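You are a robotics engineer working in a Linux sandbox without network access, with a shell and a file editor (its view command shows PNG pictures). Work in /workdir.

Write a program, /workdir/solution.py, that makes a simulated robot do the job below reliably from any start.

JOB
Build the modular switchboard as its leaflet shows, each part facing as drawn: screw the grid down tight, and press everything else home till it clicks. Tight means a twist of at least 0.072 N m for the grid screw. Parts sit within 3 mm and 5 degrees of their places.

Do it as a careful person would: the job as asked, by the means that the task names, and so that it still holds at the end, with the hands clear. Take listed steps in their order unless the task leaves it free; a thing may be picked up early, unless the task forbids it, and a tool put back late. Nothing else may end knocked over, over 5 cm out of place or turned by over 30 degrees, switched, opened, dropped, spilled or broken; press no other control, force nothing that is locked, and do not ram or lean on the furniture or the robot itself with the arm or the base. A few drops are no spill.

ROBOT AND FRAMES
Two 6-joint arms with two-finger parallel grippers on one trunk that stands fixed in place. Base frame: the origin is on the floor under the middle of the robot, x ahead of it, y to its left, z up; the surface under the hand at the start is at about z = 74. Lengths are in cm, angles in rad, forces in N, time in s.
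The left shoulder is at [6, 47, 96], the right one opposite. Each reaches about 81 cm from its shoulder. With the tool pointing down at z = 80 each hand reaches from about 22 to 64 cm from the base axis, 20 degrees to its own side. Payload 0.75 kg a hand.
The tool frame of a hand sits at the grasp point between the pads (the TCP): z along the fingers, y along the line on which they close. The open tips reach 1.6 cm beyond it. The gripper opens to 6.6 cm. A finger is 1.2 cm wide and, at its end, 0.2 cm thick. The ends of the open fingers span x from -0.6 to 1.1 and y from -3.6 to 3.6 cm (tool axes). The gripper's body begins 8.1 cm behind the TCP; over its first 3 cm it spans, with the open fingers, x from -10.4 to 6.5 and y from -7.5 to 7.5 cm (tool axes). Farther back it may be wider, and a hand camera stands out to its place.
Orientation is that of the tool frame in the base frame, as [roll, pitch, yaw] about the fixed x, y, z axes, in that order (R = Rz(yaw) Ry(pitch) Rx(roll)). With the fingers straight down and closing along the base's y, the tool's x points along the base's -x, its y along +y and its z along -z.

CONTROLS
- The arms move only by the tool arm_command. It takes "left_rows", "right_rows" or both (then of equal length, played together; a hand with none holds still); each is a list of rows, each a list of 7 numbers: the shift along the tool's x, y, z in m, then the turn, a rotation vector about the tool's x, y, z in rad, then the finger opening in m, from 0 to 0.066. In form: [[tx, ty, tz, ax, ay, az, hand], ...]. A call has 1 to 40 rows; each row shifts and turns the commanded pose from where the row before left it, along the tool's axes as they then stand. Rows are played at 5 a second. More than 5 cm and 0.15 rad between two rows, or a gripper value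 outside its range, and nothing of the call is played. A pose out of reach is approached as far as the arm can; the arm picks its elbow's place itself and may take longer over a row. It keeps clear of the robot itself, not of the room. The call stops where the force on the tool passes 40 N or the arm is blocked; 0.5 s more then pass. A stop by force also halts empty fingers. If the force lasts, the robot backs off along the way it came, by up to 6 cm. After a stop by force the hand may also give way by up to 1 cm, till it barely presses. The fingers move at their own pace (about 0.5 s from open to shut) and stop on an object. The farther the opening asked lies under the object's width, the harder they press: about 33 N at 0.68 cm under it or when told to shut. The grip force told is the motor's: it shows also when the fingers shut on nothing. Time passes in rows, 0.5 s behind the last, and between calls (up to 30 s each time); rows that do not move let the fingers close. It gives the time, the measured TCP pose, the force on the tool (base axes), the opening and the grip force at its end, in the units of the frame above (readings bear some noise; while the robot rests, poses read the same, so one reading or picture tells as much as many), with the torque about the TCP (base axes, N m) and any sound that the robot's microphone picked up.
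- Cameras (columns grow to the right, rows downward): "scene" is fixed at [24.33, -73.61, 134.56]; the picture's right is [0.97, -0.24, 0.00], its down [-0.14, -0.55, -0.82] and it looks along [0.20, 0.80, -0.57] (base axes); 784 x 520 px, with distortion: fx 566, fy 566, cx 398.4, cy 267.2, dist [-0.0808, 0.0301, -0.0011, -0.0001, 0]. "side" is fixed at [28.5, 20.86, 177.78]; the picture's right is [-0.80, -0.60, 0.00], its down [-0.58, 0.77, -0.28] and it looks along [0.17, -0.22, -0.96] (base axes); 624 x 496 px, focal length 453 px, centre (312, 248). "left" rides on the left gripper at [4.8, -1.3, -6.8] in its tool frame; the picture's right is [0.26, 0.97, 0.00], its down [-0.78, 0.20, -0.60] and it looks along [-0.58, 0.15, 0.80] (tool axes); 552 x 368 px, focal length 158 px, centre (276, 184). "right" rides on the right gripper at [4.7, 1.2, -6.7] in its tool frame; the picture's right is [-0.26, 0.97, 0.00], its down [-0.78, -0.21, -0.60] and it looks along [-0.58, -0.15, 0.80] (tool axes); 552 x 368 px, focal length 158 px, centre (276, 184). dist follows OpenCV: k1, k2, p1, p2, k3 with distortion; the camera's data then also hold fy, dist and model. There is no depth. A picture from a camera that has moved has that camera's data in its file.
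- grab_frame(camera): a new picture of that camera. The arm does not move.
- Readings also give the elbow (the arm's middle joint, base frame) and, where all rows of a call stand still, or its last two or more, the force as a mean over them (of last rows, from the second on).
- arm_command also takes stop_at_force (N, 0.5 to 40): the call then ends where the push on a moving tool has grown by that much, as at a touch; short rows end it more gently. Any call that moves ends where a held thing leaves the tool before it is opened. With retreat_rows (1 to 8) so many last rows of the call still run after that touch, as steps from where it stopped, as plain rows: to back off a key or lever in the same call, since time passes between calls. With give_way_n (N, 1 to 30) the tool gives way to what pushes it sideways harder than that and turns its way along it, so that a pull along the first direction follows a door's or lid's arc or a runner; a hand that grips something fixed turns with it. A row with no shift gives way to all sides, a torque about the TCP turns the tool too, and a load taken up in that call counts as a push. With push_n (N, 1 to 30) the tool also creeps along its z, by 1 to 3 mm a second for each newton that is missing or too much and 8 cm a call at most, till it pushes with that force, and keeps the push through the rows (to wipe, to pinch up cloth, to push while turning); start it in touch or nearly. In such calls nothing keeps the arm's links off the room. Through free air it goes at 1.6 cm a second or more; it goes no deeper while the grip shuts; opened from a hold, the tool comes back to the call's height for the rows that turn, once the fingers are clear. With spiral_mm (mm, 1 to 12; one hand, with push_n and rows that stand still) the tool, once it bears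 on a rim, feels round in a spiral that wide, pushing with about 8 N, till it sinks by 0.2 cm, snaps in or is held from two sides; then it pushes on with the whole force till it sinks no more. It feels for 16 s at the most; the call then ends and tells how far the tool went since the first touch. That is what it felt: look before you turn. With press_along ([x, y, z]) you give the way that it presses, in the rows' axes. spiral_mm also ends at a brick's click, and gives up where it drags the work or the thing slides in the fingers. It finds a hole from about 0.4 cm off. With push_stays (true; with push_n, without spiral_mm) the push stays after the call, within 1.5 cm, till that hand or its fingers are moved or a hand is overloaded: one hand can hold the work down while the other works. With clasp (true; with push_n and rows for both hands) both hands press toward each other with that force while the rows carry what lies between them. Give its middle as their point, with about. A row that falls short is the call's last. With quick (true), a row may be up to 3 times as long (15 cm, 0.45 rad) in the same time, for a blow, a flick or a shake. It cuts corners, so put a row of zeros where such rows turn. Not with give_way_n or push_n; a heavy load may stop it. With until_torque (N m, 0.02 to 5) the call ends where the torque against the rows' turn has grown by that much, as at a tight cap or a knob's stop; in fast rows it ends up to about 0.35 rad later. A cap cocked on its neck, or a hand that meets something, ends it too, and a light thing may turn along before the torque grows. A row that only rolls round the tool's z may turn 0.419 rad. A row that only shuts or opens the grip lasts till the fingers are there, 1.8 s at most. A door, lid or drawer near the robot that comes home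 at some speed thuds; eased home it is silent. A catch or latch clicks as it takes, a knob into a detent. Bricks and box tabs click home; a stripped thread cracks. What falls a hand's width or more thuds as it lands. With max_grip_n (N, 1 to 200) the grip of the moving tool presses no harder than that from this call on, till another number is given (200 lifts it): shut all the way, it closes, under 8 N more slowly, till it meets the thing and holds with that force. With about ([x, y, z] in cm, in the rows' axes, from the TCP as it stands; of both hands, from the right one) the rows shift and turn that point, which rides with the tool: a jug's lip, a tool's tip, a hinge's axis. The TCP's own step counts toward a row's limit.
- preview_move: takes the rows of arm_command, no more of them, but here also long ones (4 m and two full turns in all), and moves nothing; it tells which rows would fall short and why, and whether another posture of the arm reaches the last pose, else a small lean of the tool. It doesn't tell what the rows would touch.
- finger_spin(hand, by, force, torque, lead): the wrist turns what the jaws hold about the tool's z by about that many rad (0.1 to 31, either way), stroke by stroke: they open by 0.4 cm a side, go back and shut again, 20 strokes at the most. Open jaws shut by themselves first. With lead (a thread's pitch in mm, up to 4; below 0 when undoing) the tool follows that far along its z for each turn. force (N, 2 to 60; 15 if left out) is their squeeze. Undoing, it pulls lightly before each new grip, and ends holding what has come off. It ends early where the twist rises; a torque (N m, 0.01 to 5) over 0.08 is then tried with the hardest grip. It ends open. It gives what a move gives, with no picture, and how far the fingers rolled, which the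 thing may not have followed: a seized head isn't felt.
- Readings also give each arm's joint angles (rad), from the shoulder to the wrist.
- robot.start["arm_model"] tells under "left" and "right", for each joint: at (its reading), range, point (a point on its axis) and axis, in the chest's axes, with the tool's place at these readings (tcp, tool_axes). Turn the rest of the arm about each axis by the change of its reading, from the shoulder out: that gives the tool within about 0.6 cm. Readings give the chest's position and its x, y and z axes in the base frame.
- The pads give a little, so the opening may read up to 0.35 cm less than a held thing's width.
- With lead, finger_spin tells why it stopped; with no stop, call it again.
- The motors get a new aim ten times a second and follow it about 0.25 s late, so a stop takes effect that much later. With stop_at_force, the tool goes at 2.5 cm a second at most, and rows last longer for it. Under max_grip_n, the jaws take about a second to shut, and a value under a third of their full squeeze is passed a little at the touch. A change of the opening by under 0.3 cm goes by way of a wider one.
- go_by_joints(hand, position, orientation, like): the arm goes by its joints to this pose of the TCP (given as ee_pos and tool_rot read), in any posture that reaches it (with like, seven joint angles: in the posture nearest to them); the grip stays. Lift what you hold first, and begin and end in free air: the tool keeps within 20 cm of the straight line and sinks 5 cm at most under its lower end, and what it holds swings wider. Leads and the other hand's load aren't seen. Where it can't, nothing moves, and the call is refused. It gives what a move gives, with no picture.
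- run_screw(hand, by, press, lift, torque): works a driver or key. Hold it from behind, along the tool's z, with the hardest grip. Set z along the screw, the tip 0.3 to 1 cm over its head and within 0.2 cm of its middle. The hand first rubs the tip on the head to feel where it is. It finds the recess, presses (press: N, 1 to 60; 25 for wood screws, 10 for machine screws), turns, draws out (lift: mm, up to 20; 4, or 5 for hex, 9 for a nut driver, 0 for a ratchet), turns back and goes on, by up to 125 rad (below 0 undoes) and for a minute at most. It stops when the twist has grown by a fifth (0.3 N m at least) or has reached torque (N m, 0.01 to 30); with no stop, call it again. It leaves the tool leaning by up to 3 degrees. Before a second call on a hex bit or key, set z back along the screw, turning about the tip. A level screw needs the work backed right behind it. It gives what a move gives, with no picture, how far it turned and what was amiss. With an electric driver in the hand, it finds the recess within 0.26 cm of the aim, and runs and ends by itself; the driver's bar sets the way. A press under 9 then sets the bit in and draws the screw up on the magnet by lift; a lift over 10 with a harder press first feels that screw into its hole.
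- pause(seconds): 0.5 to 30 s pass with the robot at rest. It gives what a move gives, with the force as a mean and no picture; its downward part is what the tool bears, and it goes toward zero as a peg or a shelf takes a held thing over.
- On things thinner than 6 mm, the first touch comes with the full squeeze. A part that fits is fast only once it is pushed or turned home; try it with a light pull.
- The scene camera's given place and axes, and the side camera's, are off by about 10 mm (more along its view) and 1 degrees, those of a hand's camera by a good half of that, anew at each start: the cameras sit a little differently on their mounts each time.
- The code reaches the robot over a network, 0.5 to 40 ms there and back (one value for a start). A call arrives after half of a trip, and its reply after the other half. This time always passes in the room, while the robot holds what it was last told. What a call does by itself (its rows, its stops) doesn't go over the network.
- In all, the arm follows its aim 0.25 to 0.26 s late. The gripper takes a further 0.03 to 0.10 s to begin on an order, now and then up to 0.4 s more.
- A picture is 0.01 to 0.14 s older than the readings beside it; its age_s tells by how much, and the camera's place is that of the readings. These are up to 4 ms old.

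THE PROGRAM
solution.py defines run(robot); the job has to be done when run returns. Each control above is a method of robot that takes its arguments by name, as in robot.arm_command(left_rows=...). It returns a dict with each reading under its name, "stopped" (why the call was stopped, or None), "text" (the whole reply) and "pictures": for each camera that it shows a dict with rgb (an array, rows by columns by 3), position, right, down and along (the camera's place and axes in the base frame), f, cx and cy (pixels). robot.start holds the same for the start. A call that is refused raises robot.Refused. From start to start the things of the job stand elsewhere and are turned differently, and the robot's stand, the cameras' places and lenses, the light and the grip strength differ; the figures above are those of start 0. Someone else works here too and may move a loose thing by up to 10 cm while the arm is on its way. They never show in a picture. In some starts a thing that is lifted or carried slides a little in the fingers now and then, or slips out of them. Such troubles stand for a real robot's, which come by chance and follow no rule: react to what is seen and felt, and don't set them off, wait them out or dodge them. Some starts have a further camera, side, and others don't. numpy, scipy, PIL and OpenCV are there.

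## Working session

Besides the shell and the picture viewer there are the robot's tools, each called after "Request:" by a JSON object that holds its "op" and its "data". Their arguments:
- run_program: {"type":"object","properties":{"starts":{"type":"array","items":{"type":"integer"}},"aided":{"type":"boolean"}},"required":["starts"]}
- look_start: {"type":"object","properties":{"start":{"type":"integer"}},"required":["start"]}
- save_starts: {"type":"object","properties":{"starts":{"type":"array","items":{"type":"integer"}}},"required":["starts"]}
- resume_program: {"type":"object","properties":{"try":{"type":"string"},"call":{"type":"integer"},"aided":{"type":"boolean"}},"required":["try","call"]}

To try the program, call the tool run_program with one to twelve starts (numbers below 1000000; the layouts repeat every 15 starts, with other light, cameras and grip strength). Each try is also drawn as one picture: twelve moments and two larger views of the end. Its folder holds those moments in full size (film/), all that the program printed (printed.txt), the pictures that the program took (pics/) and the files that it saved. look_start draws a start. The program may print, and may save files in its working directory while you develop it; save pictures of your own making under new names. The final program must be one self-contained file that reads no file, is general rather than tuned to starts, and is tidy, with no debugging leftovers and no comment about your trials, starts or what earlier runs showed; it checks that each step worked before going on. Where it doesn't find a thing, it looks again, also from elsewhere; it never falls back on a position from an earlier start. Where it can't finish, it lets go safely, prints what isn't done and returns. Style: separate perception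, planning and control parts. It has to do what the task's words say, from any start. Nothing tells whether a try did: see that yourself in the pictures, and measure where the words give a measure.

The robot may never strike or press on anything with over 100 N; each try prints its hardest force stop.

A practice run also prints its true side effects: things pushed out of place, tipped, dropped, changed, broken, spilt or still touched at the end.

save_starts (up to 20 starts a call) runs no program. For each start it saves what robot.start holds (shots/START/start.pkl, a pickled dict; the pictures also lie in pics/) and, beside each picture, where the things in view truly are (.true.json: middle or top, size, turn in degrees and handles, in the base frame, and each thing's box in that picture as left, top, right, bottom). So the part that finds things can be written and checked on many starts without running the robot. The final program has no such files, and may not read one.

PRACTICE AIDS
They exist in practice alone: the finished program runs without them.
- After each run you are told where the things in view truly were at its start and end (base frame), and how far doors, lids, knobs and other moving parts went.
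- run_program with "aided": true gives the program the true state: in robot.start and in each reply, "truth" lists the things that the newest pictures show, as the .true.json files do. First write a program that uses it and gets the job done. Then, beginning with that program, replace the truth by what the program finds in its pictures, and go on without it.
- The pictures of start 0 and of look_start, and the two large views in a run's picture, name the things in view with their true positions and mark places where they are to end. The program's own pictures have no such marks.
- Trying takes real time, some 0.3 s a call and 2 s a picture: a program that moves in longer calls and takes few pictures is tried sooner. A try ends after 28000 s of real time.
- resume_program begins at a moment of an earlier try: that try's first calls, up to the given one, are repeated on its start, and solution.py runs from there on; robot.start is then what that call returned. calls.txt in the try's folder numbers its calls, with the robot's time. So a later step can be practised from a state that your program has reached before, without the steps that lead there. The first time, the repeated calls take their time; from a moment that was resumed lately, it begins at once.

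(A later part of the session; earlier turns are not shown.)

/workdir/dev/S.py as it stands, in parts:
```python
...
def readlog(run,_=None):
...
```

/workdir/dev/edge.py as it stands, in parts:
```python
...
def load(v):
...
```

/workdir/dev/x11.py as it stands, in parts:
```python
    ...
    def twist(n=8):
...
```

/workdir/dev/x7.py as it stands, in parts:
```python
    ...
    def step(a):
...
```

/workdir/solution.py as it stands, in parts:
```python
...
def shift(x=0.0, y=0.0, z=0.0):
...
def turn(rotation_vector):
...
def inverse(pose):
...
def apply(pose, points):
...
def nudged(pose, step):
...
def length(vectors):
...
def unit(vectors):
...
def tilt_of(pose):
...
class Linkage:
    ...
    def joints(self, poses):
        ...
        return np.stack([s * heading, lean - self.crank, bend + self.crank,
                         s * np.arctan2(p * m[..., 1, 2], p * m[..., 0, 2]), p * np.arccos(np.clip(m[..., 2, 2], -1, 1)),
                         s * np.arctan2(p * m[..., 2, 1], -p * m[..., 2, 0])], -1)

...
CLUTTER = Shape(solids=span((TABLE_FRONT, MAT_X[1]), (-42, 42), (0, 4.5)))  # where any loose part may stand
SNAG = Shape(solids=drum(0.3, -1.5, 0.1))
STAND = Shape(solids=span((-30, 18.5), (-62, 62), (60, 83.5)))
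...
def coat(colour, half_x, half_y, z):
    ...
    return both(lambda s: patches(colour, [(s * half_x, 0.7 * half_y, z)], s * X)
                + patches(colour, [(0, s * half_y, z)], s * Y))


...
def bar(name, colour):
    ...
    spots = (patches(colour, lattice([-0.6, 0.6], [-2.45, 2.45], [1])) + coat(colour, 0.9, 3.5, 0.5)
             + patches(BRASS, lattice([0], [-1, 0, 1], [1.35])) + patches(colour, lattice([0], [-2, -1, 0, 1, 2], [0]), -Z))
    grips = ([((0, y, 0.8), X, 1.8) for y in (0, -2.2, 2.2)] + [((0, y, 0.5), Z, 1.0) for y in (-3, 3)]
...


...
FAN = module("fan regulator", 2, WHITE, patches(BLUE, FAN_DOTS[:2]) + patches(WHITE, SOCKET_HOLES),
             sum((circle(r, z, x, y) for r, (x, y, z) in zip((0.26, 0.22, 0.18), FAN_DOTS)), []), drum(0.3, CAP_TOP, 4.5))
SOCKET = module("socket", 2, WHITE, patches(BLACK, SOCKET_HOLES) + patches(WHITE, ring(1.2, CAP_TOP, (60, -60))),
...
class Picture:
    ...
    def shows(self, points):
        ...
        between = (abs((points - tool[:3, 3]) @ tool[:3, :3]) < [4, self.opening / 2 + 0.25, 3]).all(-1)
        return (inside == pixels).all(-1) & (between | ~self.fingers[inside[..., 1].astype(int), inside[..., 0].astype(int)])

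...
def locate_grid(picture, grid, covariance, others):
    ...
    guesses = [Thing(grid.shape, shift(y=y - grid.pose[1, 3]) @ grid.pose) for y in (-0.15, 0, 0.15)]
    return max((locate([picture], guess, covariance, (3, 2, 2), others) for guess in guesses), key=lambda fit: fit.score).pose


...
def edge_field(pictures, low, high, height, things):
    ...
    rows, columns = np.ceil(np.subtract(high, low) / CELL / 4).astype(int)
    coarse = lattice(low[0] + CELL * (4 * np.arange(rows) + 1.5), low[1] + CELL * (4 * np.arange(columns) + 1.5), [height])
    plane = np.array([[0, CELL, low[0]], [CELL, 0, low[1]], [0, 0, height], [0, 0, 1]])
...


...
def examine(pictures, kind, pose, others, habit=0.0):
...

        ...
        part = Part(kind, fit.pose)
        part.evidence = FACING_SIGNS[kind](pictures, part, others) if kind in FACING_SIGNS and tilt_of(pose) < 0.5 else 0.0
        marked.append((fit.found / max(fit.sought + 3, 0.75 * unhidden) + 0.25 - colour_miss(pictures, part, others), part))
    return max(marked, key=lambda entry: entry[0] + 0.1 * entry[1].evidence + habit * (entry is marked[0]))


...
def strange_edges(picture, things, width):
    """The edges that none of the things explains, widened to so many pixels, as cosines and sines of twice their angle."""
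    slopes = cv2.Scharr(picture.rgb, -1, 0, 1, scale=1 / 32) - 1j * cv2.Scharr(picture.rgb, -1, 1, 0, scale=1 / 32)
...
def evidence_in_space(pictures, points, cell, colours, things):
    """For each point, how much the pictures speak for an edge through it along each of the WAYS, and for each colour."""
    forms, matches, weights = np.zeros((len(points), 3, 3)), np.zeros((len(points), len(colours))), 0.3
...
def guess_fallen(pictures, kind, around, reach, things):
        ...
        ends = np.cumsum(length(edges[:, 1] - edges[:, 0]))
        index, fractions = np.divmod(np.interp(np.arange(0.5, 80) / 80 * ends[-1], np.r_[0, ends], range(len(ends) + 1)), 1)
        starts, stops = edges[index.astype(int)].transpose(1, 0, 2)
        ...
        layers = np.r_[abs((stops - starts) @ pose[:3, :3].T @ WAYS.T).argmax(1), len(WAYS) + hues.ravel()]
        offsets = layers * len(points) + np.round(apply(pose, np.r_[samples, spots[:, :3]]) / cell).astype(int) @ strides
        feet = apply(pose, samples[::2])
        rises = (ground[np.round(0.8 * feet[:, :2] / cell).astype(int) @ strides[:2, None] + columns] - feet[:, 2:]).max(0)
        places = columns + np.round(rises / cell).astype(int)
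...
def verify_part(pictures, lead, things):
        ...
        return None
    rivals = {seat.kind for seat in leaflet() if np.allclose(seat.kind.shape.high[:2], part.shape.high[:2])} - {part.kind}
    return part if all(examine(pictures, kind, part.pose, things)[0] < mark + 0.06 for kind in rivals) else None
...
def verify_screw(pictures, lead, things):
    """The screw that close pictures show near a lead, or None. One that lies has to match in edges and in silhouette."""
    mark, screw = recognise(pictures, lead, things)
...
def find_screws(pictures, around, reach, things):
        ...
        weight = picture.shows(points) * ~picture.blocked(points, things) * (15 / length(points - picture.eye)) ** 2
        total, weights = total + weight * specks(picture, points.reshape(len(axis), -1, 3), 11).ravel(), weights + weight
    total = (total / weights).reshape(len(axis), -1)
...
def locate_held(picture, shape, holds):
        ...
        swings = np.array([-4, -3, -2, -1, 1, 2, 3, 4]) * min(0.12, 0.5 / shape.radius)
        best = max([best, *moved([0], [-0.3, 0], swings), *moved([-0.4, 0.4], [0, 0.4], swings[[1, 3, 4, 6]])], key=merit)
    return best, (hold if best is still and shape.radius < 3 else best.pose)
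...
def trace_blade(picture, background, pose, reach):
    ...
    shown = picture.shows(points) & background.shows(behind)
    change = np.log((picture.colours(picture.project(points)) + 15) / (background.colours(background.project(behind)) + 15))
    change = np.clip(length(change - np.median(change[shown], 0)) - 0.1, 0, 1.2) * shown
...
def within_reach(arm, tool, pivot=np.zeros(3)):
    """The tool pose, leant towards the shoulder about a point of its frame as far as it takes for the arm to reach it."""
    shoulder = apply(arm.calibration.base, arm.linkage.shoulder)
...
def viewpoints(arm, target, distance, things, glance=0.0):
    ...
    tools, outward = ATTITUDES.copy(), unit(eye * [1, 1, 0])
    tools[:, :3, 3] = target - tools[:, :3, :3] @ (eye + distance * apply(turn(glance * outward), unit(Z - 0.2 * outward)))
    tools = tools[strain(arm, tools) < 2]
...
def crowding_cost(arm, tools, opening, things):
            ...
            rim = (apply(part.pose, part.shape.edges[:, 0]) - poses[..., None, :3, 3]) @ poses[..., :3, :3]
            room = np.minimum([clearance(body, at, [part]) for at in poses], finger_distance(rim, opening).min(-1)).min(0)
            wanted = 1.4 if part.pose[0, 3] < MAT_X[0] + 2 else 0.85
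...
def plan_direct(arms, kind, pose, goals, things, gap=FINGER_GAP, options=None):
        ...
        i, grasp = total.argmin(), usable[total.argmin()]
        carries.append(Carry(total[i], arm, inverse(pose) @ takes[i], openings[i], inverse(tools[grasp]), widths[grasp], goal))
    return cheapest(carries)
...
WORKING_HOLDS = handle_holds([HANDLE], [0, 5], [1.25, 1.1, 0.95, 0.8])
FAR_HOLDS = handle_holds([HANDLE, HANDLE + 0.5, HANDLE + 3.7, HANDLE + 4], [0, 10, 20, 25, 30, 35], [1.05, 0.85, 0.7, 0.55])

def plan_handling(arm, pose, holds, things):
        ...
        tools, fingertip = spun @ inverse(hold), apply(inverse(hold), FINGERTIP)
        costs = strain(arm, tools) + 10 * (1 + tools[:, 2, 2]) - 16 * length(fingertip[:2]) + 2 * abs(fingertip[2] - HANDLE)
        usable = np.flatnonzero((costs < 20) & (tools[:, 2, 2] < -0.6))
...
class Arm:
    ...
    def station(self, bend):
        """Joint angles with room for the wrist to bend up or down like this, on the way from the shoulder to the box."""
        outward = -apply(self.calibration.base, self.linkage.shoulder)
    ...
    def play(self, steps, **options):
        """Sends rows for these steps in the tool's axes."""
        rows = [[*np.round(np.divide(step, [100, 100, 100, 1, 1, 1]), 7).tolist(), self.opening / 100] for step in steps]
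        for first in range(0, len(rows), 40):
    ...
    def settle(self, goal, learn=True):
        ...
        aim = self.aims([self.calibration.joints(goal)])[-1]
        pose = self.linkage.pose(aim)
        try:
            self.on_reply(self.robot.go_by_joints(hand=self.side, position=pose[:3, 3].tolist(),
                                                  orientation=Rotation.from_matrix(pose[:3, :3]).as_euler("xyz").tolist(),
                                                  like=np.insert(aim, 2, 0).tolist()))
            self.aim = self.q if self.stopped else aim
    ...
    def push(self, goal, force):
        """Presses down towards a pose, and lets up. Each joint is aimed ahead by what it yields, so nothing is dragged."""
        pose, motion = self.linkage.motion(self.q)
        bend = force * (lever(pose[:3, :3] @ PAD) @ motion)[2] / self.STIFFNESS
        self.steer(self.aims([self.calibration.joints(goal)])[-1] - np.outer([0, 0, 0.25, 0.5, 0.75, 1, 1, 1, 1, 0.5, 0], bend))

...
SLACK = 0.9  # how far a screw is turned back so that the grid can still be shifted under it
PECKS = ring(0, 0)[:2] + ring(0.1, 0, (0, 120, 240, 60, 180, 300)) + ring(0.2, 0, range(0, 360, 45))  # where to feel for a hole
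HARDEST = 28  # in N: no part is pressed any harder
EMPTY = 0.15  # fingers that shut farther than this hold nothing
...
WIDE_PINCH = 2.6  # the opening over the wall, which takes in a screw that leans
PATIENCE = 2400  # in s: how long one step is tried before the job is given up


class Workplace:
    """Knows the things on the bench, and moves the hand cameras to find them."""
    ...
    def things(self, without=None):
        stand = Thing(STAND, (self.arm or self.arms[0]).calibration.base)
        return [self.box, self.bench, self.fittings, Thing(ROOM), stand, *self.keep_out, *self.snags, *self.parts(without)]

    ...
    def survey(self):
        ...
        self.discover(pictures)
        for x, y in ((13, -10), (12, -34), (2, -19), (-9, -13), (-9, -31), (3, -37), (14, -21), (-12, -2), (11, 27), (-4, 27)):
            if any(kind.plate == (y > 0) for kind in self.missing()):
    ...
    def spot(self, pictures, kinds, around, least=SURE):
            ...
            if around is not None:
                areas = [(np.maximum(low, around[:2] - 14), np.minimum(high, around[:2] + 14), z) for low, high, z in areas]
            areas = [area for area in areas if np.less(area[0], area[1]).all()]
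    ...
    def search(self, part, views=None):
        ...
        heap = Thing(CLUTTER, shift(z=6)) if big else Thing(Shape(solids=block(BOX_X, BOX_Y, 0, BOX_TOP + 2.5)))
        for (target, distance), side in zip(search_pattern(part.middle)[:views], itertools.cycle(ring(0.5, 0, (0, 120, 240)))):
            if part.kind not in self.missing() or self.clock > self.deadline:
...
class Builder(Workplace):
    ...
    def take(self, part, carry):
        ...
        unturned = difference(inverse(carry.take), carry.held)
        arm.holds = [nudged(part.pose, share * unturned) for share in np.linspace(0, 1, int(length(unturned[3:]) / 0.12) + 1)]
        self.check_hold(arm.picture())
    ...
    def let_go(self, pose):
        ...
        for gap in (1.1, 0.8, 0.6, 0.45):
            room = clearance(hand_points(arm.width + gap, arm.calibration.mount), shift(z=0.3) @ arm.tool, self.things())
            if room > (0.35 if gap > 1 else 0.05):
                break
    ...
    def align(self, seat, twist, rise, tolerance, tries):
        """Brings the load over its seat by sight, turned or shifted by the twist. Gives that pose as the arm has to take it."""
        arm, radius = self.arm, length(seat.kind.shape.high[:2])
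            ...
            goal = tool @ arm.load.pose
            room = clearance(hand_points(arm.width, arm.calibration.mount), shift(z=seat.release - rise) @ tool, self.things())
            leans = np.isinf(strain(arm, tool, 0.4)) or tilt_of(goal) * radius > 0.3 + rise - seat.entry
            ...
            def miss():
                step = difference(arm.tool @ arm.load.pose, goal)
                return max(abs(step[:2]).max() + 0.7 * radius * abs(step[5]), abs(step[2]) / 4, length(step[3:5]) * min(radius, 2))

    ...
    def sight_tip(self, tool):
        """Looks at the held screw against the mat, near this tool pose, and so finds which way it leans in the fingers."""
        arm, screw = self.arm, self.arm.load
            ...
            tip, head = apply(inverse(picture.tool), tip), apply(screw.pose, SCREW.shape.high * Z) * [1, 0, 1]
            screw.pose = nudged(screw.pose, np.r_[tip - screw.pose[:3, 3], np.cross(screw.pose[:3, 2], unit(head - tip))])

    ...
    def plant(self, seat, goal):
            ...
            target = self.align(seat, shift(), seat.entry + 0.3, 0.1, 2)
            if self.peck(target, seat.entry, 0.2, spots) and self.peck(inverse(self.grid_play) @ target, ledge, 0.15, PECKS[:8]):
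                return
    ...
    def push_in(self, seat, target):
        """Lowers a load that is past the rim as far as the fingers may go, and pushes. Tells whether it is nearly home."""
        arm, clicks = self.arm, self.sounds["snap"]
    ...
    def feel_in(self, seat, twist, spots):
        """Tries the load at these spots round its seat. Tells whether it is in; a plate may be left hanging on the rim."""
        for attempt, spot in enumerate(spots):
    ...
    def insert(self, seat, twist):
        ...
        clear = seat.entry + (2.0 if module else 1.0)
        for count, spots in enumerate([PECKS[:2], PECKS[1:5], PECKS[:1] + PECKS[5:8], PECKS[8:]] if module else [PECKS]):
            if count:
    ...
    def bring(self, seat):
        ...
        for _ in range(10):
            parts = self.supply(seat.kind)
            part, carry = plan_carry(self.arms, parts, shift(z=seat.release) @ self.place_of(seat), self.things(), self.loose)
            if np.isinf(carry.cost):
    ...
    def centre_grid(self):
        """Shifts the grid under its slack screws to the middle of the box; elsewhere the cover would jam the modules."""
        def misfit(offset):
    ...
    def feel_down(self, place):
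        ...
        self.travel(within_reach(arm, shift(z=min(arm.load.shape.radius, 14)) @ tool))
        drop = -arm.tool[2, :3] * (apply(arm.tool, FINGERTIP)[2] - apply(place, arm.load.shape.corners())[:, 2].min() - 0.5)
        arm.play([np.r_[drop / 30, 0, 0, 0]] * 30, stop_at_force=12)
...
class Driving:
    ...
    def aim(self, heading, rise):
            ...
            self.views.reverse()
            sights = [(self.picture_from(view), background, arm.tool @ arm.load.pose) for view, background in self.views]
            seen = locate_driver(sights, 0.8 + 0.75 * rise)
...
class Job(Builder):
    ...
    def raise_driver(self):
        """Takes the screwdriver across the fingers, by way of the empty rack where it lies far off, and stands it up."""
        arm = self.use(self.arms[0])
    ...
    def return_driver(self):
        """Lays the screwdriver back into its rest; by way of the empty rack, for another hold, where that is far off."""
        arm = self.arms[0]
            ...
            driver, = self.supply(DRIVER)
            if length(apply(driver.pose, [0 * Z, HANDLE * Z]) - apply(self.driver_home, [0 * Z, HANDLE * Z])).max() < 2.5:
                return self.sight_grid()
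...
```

```bash
cd /workdir && cp -r src bak/src_pre_tidy && cat > /tmp/a.py <<'E'
import glob,re
files={f:open(f).read() for f in glob.glob('src/*.py')}
def rep(old,new):
    """new: text; '\n>' = new line at the statement's indentation"""
    hit=[f for f,s in files.items() if old in s]
    assert len(hit)==1 and files[hit[0]].count(old)==1,(old,hit)
    s=files[hit[0]];i=s.index(old);line=s[s.rfind('\n',0,i)+1:];ind=re.match(' *',line).group()
    files[hit[0]]=s.replace(old,new.replace('\n>','\n'+ind))
def wrap(head,tail):
    """breaks before tail, aligned with the innermost open bracket"""
    old=head+' '+tail
    hit=[f for f,s in files.items() if old in s]
    assert len(hit)==1 and files[hit[0]].count(old)==1,(old,hit)
    s=files[hit[0]];i=s.index(old)+len(head);depth=0
    for j in range(i-1,0,-1):
        depth+=(s[j] in ')]}')-(s[j] in '([{')
        if depth<0: break
    assert i-j<400,old
    files[hit[0]]=s[:i]+'\n'+' '*(j-s.rfind('\n',0,j))+s[i+1:]
rep("    return (inside == pixels).all(-1) & (between | ~self.fingers[inside[..., 1].astype(int), inside[..., 0].astype(int)])",
    "    covered = self.fingers[inside[..., 1].astype(int), inside[..., 0].astype(int)]\n>return (inside == pixels).all(-1) & (between | ~covered)")
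rep("return max((locate([picture], guess, covariance, (3, 2, 2), others) for guess in guesses), key=lambda fit: fit.score).pose",
    "fits = [locate([picture], guess, covariance, (3, 2, 2), others) for guess in guesses]\n>return max(fits, key=lambda fit: fit.score).pose")
wrap("p * m[..., 0, 2]),","p * np.arccos(")
wrap("[-1, 0, 1], [1.35]))","+ patches(colour")
wrap("FAN_DOTS)), []),","drum(0.3")
wrap("np.arange(rows) + 1.5),","low[1]")
rep("part.evidence = FACING_SIGNS[kind](pictures, part, others) if kind in FACING_SIGNS and tilt_of(pose) < 0.5 else 0.0",
    "if kind in FACING_SIGNS and tilt_of(pose) < 0.5:\n>    part.evidence = FACING_SIGNS[kind](pictures, part, others)")
rep("marked.append((fit.found / max(fit.sought + 3, 0.75 * unhidden) + 0.25 - colour_miss(pictures, part, others), part))",
    "share = fit.found / max(fit.sought + 3, 0.75 * unhidden)\n>marked.append((share + 0.25 - colour_miss(pictures, part, others), part))")
rep("The edges that none of the things explains, widened to so many pixels, as cosines and sines of twice their angle.","The edges that no known thing explains, so many pixels wide, as cosines and sines of twice their angle.")
rep("For each point, how much the pictures speak for an edge through it along each of the WAYS, and for each colour.","For each point, how much the pictures speak for an edge along each of the WAYS, and for each colour.")
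rep("index, fractions = np.divmod(np.interp(np.arange(0.5, 80) / 80 * ends[-1], np.r_[0, ends], range(len(ends) + 1)), 1)",
    "stations = np.interp(np.arange(0.5, 80) / 80 * ends[-1], np.r_[0, ends], range(len(ends) + 1))\n>index, fractions = np.divmod(stations, 1)")
rep("offsets = layers * len(points) + np.round(apply(pose, np.r_[samples, spots[:, :3]]) / cell).astype(int) @ strides",
    "hops = np.round(apply(pose, np.r_[samples, spots[:, :3]]) / cell).astype(int)\n>offsets = layers * len(points) + hops @ strides")
rep("rises = (ground[np.round(0.8 * feet[:, :2] / cell).astype(int) @ strides[:2, None] + columns] - feet[:, 2:]).max(0)",
    "underfoot = np.round(0.8 * feet[:, :2] / cell).astype(int) @ strides[:2, None] + columns\n>rises = (ground[underfoot] - feet[:, 2:]).max(0)")
rep("rivals = {seat.kind for seat in leaflet() if np.allclose(seat.kind.shape.high[:2], part.shape.high[:2])} - {part.kind}",
    "kinds = {seat.kind for seat in leaflet()} - {part.kind}\n>rivals = [kind for kind in kinds if np.allclose(kind.shape.high[:2], part.shape.high[:2])]")
rep("The screw that close pictures show near a lead, or None. One that lies has to match in edges and in silhouette.","The screw that close pictures show near a lead, or None. One that lies has to match in silhouette too.")
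rep("total, weights = total + weight * specks(picture, points.reshape(len(axis), -1, 3), 11).ravel(), weights + weight",
    "total = total + weight * specks(picture, points.reshape(len(axis), -1, 3), 11).ravel()\n>weights = weights + weight")
rep("best = max([best, *moved([0], [-0.3, 0], swings), *moved([-0.4, 0.4], [0, 0.4], swings[[1, 3, 4, 6]])], key=merit)",
    "swung = moved([0], [-0.3, 0], swings) + moved([-0.4, 0.4], [0, 0.4], swings[[1, 3, 4, 6]])\n>best = max([best, *swung], key=merit)")
rep("change = np.log((picture.colours(picture.project(points)) + 15) / (background.colours(background.project(behind)) + 15))",
    "now, before = picture.colours(picture.project(points)), background.colours(background.project(behind))\n>change = np.log((now + 15) / (before + 15))")
rep("The tool pose, leant towards the shoulder about a point of its frame as far as it takes for the arm to reach it.","The tool pose, leant towards the shoulder about a point of its frame till the arm can reach it.")
rep("tools[:, :3, 3] = target - tools[:, :3, :3] @ (eye + distance * apply(turn(glance * outward), unit(Z - 0.2 * outward)))",
    "gaze = apply(turn(glance * outward), unit(Z - 0.2 * outward))\n>tools[:, :3, 3] = target - tools[:, :3, :3] @ (eye + distance * gaze)")
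rep("room = np.minimum([clearance(body, at, [part]) for at in poses], finger_distance(rim, opening).min(-1)).min(0)",
    "rooms = [clearance(body, at, [part]) for at in poses]\n>room = np.minimum(rooms, finger_distance(rim, opening).min(-1)).min(0)")
wrap("inverse(pose) @ takes[i], openings[i],","inverse(tools[grasp])")
wrap("HANDLE + 3.7, HANDLE + 4],","[0, 10, 20")
rep("costs = strain(arm, tools) + 10 * (1 + tools[:, 2, 2]) - 16 * length(fingertip[:2]) + 2 * abs(fingertip[2] - HANDLE)",
    "firmness = 16 * length(fingertip[:2]) - 2 * abs(fingertip[2] - HANDLE)\n>costs = strain(arm, tools) + 10 * (1 + tools[:, 2, 2]) - firmness")
rep("Joint angles with room for the wrist to bend up or down like this, on the way from the shoulder to the box.","Joint angles with room for the wrist to bend up or down like this, between the shoulder and the box.")
wrap("self.opening / 100]","for step in steps]")
rep("""pose = self.linkage.pose(aim)
        try:""","""pose = self.linkage.pose(aim)
        angles = Rotation.from_matrix(pose[:3, :3]).as_euler("xyz")
        try:""")
rep("""orientation=Rotation.from_matrix(pose[:3, :3]).as_euler("xyz").tolist(),
                                                  like=""","orientation=angles.tolist(), like=")
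rep("Presses down towards a pose, and lets up. Each joint is aimed ahead by what it yields, so nothing is dragged.","Presses down towards a pose, and lets up. Each joint is aimed ahead by what it yields, so nothing drags.")
rep("self.steer(self.aims([self.calibration.joints(goal)])[-1] - np.outer([0, 0, 0.25, 0.5, 0.75, 1, 1, 1, 1, 0.5, 0], bend))",
    "swell = [0, 0, 0.25, 0.5, 0.75, 1, 1, 1, 1, 0.5, 0]\n>self.steer(self.aims([self.calibration.joints(goal)])[-1] - np.outer(swell, bend))")
rep("PECKS = ring(0, 0)[:2] + ring(0.1, 0, (0, 120, 240, 60, 180, 300)) + ring(0.2, 0, range(0, 360, 45))  # where to feel for a hole\n","")
rep("before the job is given up\n","before the job is given up\n# Where to feel for a hole: in its middle, and then in two rings round it.\nPECKS = ring(0, 0)[:2] + ring(0.1, 0, (0, 120, 240, 60, 180, 300)) + ring(0.2, 0, range(0, 360, 45))\n")
rep("return [self.box, self.bench, self.fittings, Thing(ROOM), stand, *self.keep_out, *self.snags, *self.parts(without)]",
    "return [*self.scenery(without), Thing(ROOM), stand, *self.keep_out, *self.snags]")
wrap("(-9, -31), (3, -37), (14, -21), (-12, -2),","(11, 27)")
wrap("np.minimum(high, around[:2] + 14), z)","for low, high, z in areas]")
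rep("for (target, distance), side in zip(search_pattern(part.middle)[:views], itertools.cycle(ring(0.5, 0, (0, 120, 240)))):",
    "sides = itertools.cycle(ring(0.5, 0, (0, 120, 240)))\n>for (target, distance), side in zip(search_pattern(part.middle)[:views], sides):")
rep("arm.holds = [nudged(part.pose, share * unturned) for share in np.linspace(0, 1, int(length(unturned[3:]) / 0.12) + 1)]",
    "shares = np.linspace(0, 1, int(length(unturned[3:]) / 0.12) + 1)\n>arm.holds = [nudged(part.pose, share * unturned) for share in shares]")
rep("room = clearance(hand_points(arm.width + gap, arm.calibration.mount), shift(z=0.3) @ arm.tool, self.things())\n            if room > (",
    "hand = hand_points(arm.width + gap, arm.calibration.mount)\n>if clearance(hand, shift(z=0.3) @ arm.tool, self.things()) > (")
rep("Brings the load over its seat by sight, turned or shifted by the twist. Gives that pose as the arm has to take it.","Brings the load by sight over its seat, offset by the twist. Gives that pose as the arm has to take it.")
rep("room = clearance(hand_points(arm.width, arm.calibration.mount), shift(z=seat.release - rise) @ tool, self.things())",
    "hand = hand_points(arm.width, arm.calibration.mount)\n>room = clearance(hand, shift(z=seat.release - rise) @ tool, self.things())")
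rep("return max(abs(step[:2]).max() + 0.7 * radius * abs(step[5]), abs(step[2]) / 4, length(step[3:5]) * min(radius, 2))",
    "sideways = abs(step[:2]).max() + 0.7 * radius * abs(step[5])\n>return max(sideways, abs(step[2]) / 4, length(step[3:5]) * min(radius, 2))")
rep("Looks at the held screw against the mat, near this tool pose, and so finds which way it leans in the fingers.","Looks at the held screw against the mat, near this tool pose, to find how it leans in the fingers.")
rep("screw.pose = nudged(screw.pose, np.r_[tip - screw.pose[:3, 3], np.cross(screw.pose[:3, 2], unit(head - tip))])",
    "lean = np.cross(screw.pose[:3, 2], unit(head - tip))\n>screw.pose = nudged(screw.pose, np.r_[tip - screw.pose[:3, 3], lean])")
rep("if self.peck(target, seat.entry, 0.2, spots) and self.peck(inverse(self.grid_play) @ target, ledge, 0.15, PECKS[:8]):",
    "mouth = inverse(self.grid_play) @ target\n>if self.peck(target, seat.entry, 0.2, spots) and self.peck(mouth, ledge, 0.15, PECKS[:8]):")
rep("Lowers a load that is past the rim as far as the fingers may go, and pushes. Tells whether it is nearly home.","Lowers a load that is past the rim as far as the fingers may go, and pushes. Tells if it is nearly home.")
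rep("Tries the load at these spots round its seat. Tells whether it is in; a plate may be left hanging on the rim.","Tries the load at these spots round its seat. Tells whether it is in; a plate may still hang on the rim.")
rep("for count, spots in enumerate([PECKS[:2], PECKS[1:5], PECKS[:1] + PECKS[5:8], PECKS[8:]] if module else [PECKS]):",
    "rounds = [PECKS[:2], PECKS[1:5], PECKS[:1] + PECKS[5:8], PECKS[8:]] if module else [PECKS]\n>for count, spots in enumerate(rounds):")
rep("""parts = self.supply(seat.kind)
            part, carry = plan_carry(self.arms, parts, shift(z=seat.release) @ self.place_of(seat), self.things(), self.loose)""",
    "parts, release = self.supply(seat.kind), shift(z=seat.release) @ self.place_of(seat)\n>part, carry = plan_carry(self.arms, parts, release, self.things(), self.loose)")
rep("Shifts the grid under its slack screws to the middle of the box; elsewhere the cover would jam the modules.","Shifts the grid under its slack screws to the box's middle; elsewhere the cover would jam the modules.")
rep("drop = -arm.tool[2, :3] * (apply(arm.tool, FINGERTIP)[2] - apply(place, arm.load.shape.corners())[:, 2].min() - 0.5)",
    "ground = apply(place, arm.load.shape.corners())[:, 2].min()\n>drop = -arm.tool[2, :3] * (apply(arm.tool, FINGERTIP)[2] - ground - 0.5)")
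wrap("background, arm.tool @ arm.load.pose)","for view, background in self.views]")
rep("Takes the screwdriver across the fingers, by way of the empty rack where it lies far off, and stands it up.","Takes the screwdriver across the fingers, by way of the empty rack if it lies far off, and stands it up.")
rep("Lays the screwdriver back into its rest; by way of the empty rack, for another hold, where that is far off.","Lays the screwdriver back into its rest; by way of the empty rack, for another hold, if that is far off.")
rep("if length(apply(driver.pose, [0 * Z, HANDLE * Z]) - apply(self.driver_home, [0 * Z, HANDLE * Z])).max() < 2.5:",
    "ends = [0 * Z, HANDLE * Z]\n>if length(apply(driver.pose, ends) - apply(self.driver_home, ends)).max() < 2.5:")
for f,s in files.items(): open(f,'w').write(s)
E
python3 - < /tmp/a.py && python3 dev/build.py final && awk 'length>120' solution.py; cat > /tmp/a.py <<'E'
# names that I introduced must not shadow others within their functions; and list unused top-level names
import ast,collections,builtins,symtable
src=open('solution.py').read();tree=ast.parse(src)
new={'covered','fits','share','stations','hops','underfoot','kinds','swung','now','before','gaze','rooms','firmness','angles','swell','sides','shares','hand','sideways','lean','mouth','rounds','release','ground','ends'}
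old=ast.parse(''.join(open(f'bak/src_pre_tidy/{n}').read()+'\n' for n in sorted(__import__('os').listdir('bak/src_pre_tidy')) if n.endswith('.py')))
def funcs(t): return {(f.name,len(f.args.args)):f for f in ast.walk(t) if isinstance(f,ast.FunctionDef)}
O,N=funcs(old),funcs(tree)
def stores(f): return collections.Counter([n.id for n in ast.walk(f) if isinstance(n,ast.Name) and isinstance(n.ctx,ast.Store)]+[a.arg for a in ast.walk(f) if isinstance(a,ast.arg)])
for k,f in N.items():
    if k in O:
        a,b=stores(O[k]),stores(f);used={n.id for n in ast.walk(O[k]) if isinstance(n,ast.Name)}
        for n in b:
            if b[n]>a[n] and (a[n] or n in used): print('clash',k,n)
    loads={n.id for n in ast.walk(f) if isinstance(n,ast.Name) and isinstance(n.ctx,ast.Load)}
    for n in stores(f):
        if n not in loads and n not in('_','self'): print('unused local',k,n)
loads={n.id for n in ast.walk(tree) if isinstance(n,ast.Name) and isinstance(n.ctx,ast.Load)}|{n.attr for n in ast.walk(tree) if isinstance(n,ast.Attribute) and isinstance(n.ctx,ast.Load)}
top=symtable.symtable(src,'s','exec');G={s.get_name() for s in top.get_symbols() if s.is_assigned() or s.is_imported()}
print('unused',G-loads,{k[0] for k in N}-loads,{n.attr for n in ast.walk(tree) if isinstance(n,ast.Attribute) and isinstance(n.ctx,ast.Store)}-loads)
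def walk(t):
    for s in t.get_symbols():
        if s.is_global() and s.get_name() not in G and not hasattr(builtins,s.get_name()): print('undefined',t.get_name(),s.get_name())
    for c in t.get_children(): walk(c)
walk(top)
E
cp /tmp/a.py dev/lint.py; python3 - < /tmp/a.py
```

```text
3120 linesTraceback (most recent call last):
  File "<stdin>", line 5, in <module>
    return compile(source, filename, mode, flags,
                   _feature_version=feature_version, optimize=optimize)
  File "<unknown>", line 3121
    for _, step in self.steps()[self.progress:]:  #dbg
    ^^^
IndentationError: expected an indented block after 'for' statement on line 3120
```

```bash
cd /workdir && sed -i "s|^old=ast.parse(\(.*\))$|old=ast.parse('\\\\n'.join(l for l in (\1).split('\\\\n') if '#dbg' not in l))|" dev/lint.py && python3 - < dev/lint.py
```

```text
clash ('verify_part', 3) kind
unused local ('align', 6) left
unused {'run'} {'run'} {'done'}
```

```bash
cd /workdir && grep -n "done" dev/harness.py src/*.py | cut -c1-160; grep -n "^class Replayer" -A22 dev/S.py | cut -c1-200
```

```text
dev/harness.py:97:            J.keep_out=[];J.driver_home=shift(15.25,5.8)@DRIVER_LYING;J.loose.append(Part(DRIVER,J.driver_home));n=sum(s.done for s in J.seats
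src/b_models.py:390:    done: bool = False
src/f_job.py:855:        seat.done = True
src/f_job.py:985:        """What is to be done, in words and as functions."""
src/f_job.py:1109:        print(f"Stopped because {failure}. Not done: " + ", ".join(name for name, _ in job.steps()[job.progress:]))
149:class Replayer(Recorder):
150-    class Refused(Exception): pass
151-    def __init__(s,LG,i): s.LG,s.i=LG,i;s.start=LG[0][2];s.truth=None;s.moved=0;s.last=LG[i][2]
152-    def __getattr__(s,name):
153-        def call(**kw):
154-            s.i+=1
155-            if s.i>=len(s.LG) or s.LG[s.i][0]!=name: raise Done(s.i)
156-            r=s.LG[s.i][2]
157-            if isinstance(r,str): raise s.Refused(r)
158-            if r.get('truth'): s.truth=r['truth']
159-            return r
160-        return call
161-def seat_calls(run):
162-    return {int(l.split()[2]):int(l[1:l.index(']')]) for l in open(f'/workdir/runs/{run}/say.txt') if ' SEAT ' in l}
163-def snaps(run,tag=None,calls=None):
164-    """(call, tag, builder, picture, extra) as dumped by snap() in a run"""
165-    LG=readlog(run);f=open(f'/workdir/runs/{run}/snaps.pkl','rb')
166-    while True:
167-        try: i,t,blob=pickle.load(f)
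168-        except EOFError: return
169-        if (tag and t!=tag) or (calls is not None and i not in calls): continue
170-        R=Replayer(LG,i-1);u=pickle.Unpickler(io.BytesIO(blob));u.persistent_load=lambda k:R if k=='robot' else None if k=='none' else eval(k);J,x=u.load()
171-        p=J.arm.picture();p.raw=LG[i][2]['pictures'][J.arm.side]['rgb'];p.truth=R.truth;p.origin=origin(J.arm);R.i-=1
```

```bash
cd /workdir && cat > /tmp/a.py <<'E'
from dev.ed import sub
sub('b','    done: bool = False\n','    done: bool = False  #dbg\n')
sub('f','        seat.done = True\n','        seat.done = True  #dbg\n')
sub('f','for left in reversed(range(tries)):','for _ in range(tries):')
E
python3 - < /tmp/a.py; python3 dev/build.py final; cat > dev/x_replay.py <<'E'
import sys,time,numpy as np
from dev.S import readlog
LG=readlog(sys.argv[1]);G={'__name__':'sol'};import types;m=types.ModuleType('sol');sys.modules['sol']=m;exec(compile(open('solution.py').read(),'solution.py','exec'),m.__dict__)
if len(sys.argv)>2: exec(sys.argv[2],m.__dict__)
class R:
    class Refused(Exception): pass
    start=LG[0][2];i=0;worst=0
    def __getattr__(s,name):
        def call(**kw):
            s.i+=1;n,k,r=LG[s.i]
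            if n!=name: raise SystemExit(f'diverged at {s.i} of {len(LG)}: {name} for {n}; worst {s.worst}')
            for key in kw:
                if isinstance(kw[key],list):
                    if np.shape(kw[key])!=np.shape(k[key]): raise SystemExit(f'shape at {s.i}; worst {s.worst}')
                    s.worst=max(s.worst,abs(np.array(kw[key])-k[key]).max())
            if isinstance(r,str): raise s.Refused(r)
            return r
        return call
r=R();m.run(r);print(r.i,len(LG),r.worst)
E
time timeout 500 python3 -m dev.x_replay 068_start100 "outline_screw=lambda p,s,l:s.pose"
```

```text
3118 lines
A grid screw took a twist of 0.17 N m.
A grid screw took a twist of 0.15 N m.
The switchboard is built.
1291 1292 0
real	2m23.876s
user	2m20.691s
sys	0m3.656s
```

```bash
cd /workdir && cp -r src bak/src_069 && python3 dev/build.py clock=4500 && df -h /workdir | tail -1
```

```text
3298 lines
/dev/vda        252G   19G   63G  24% /
```

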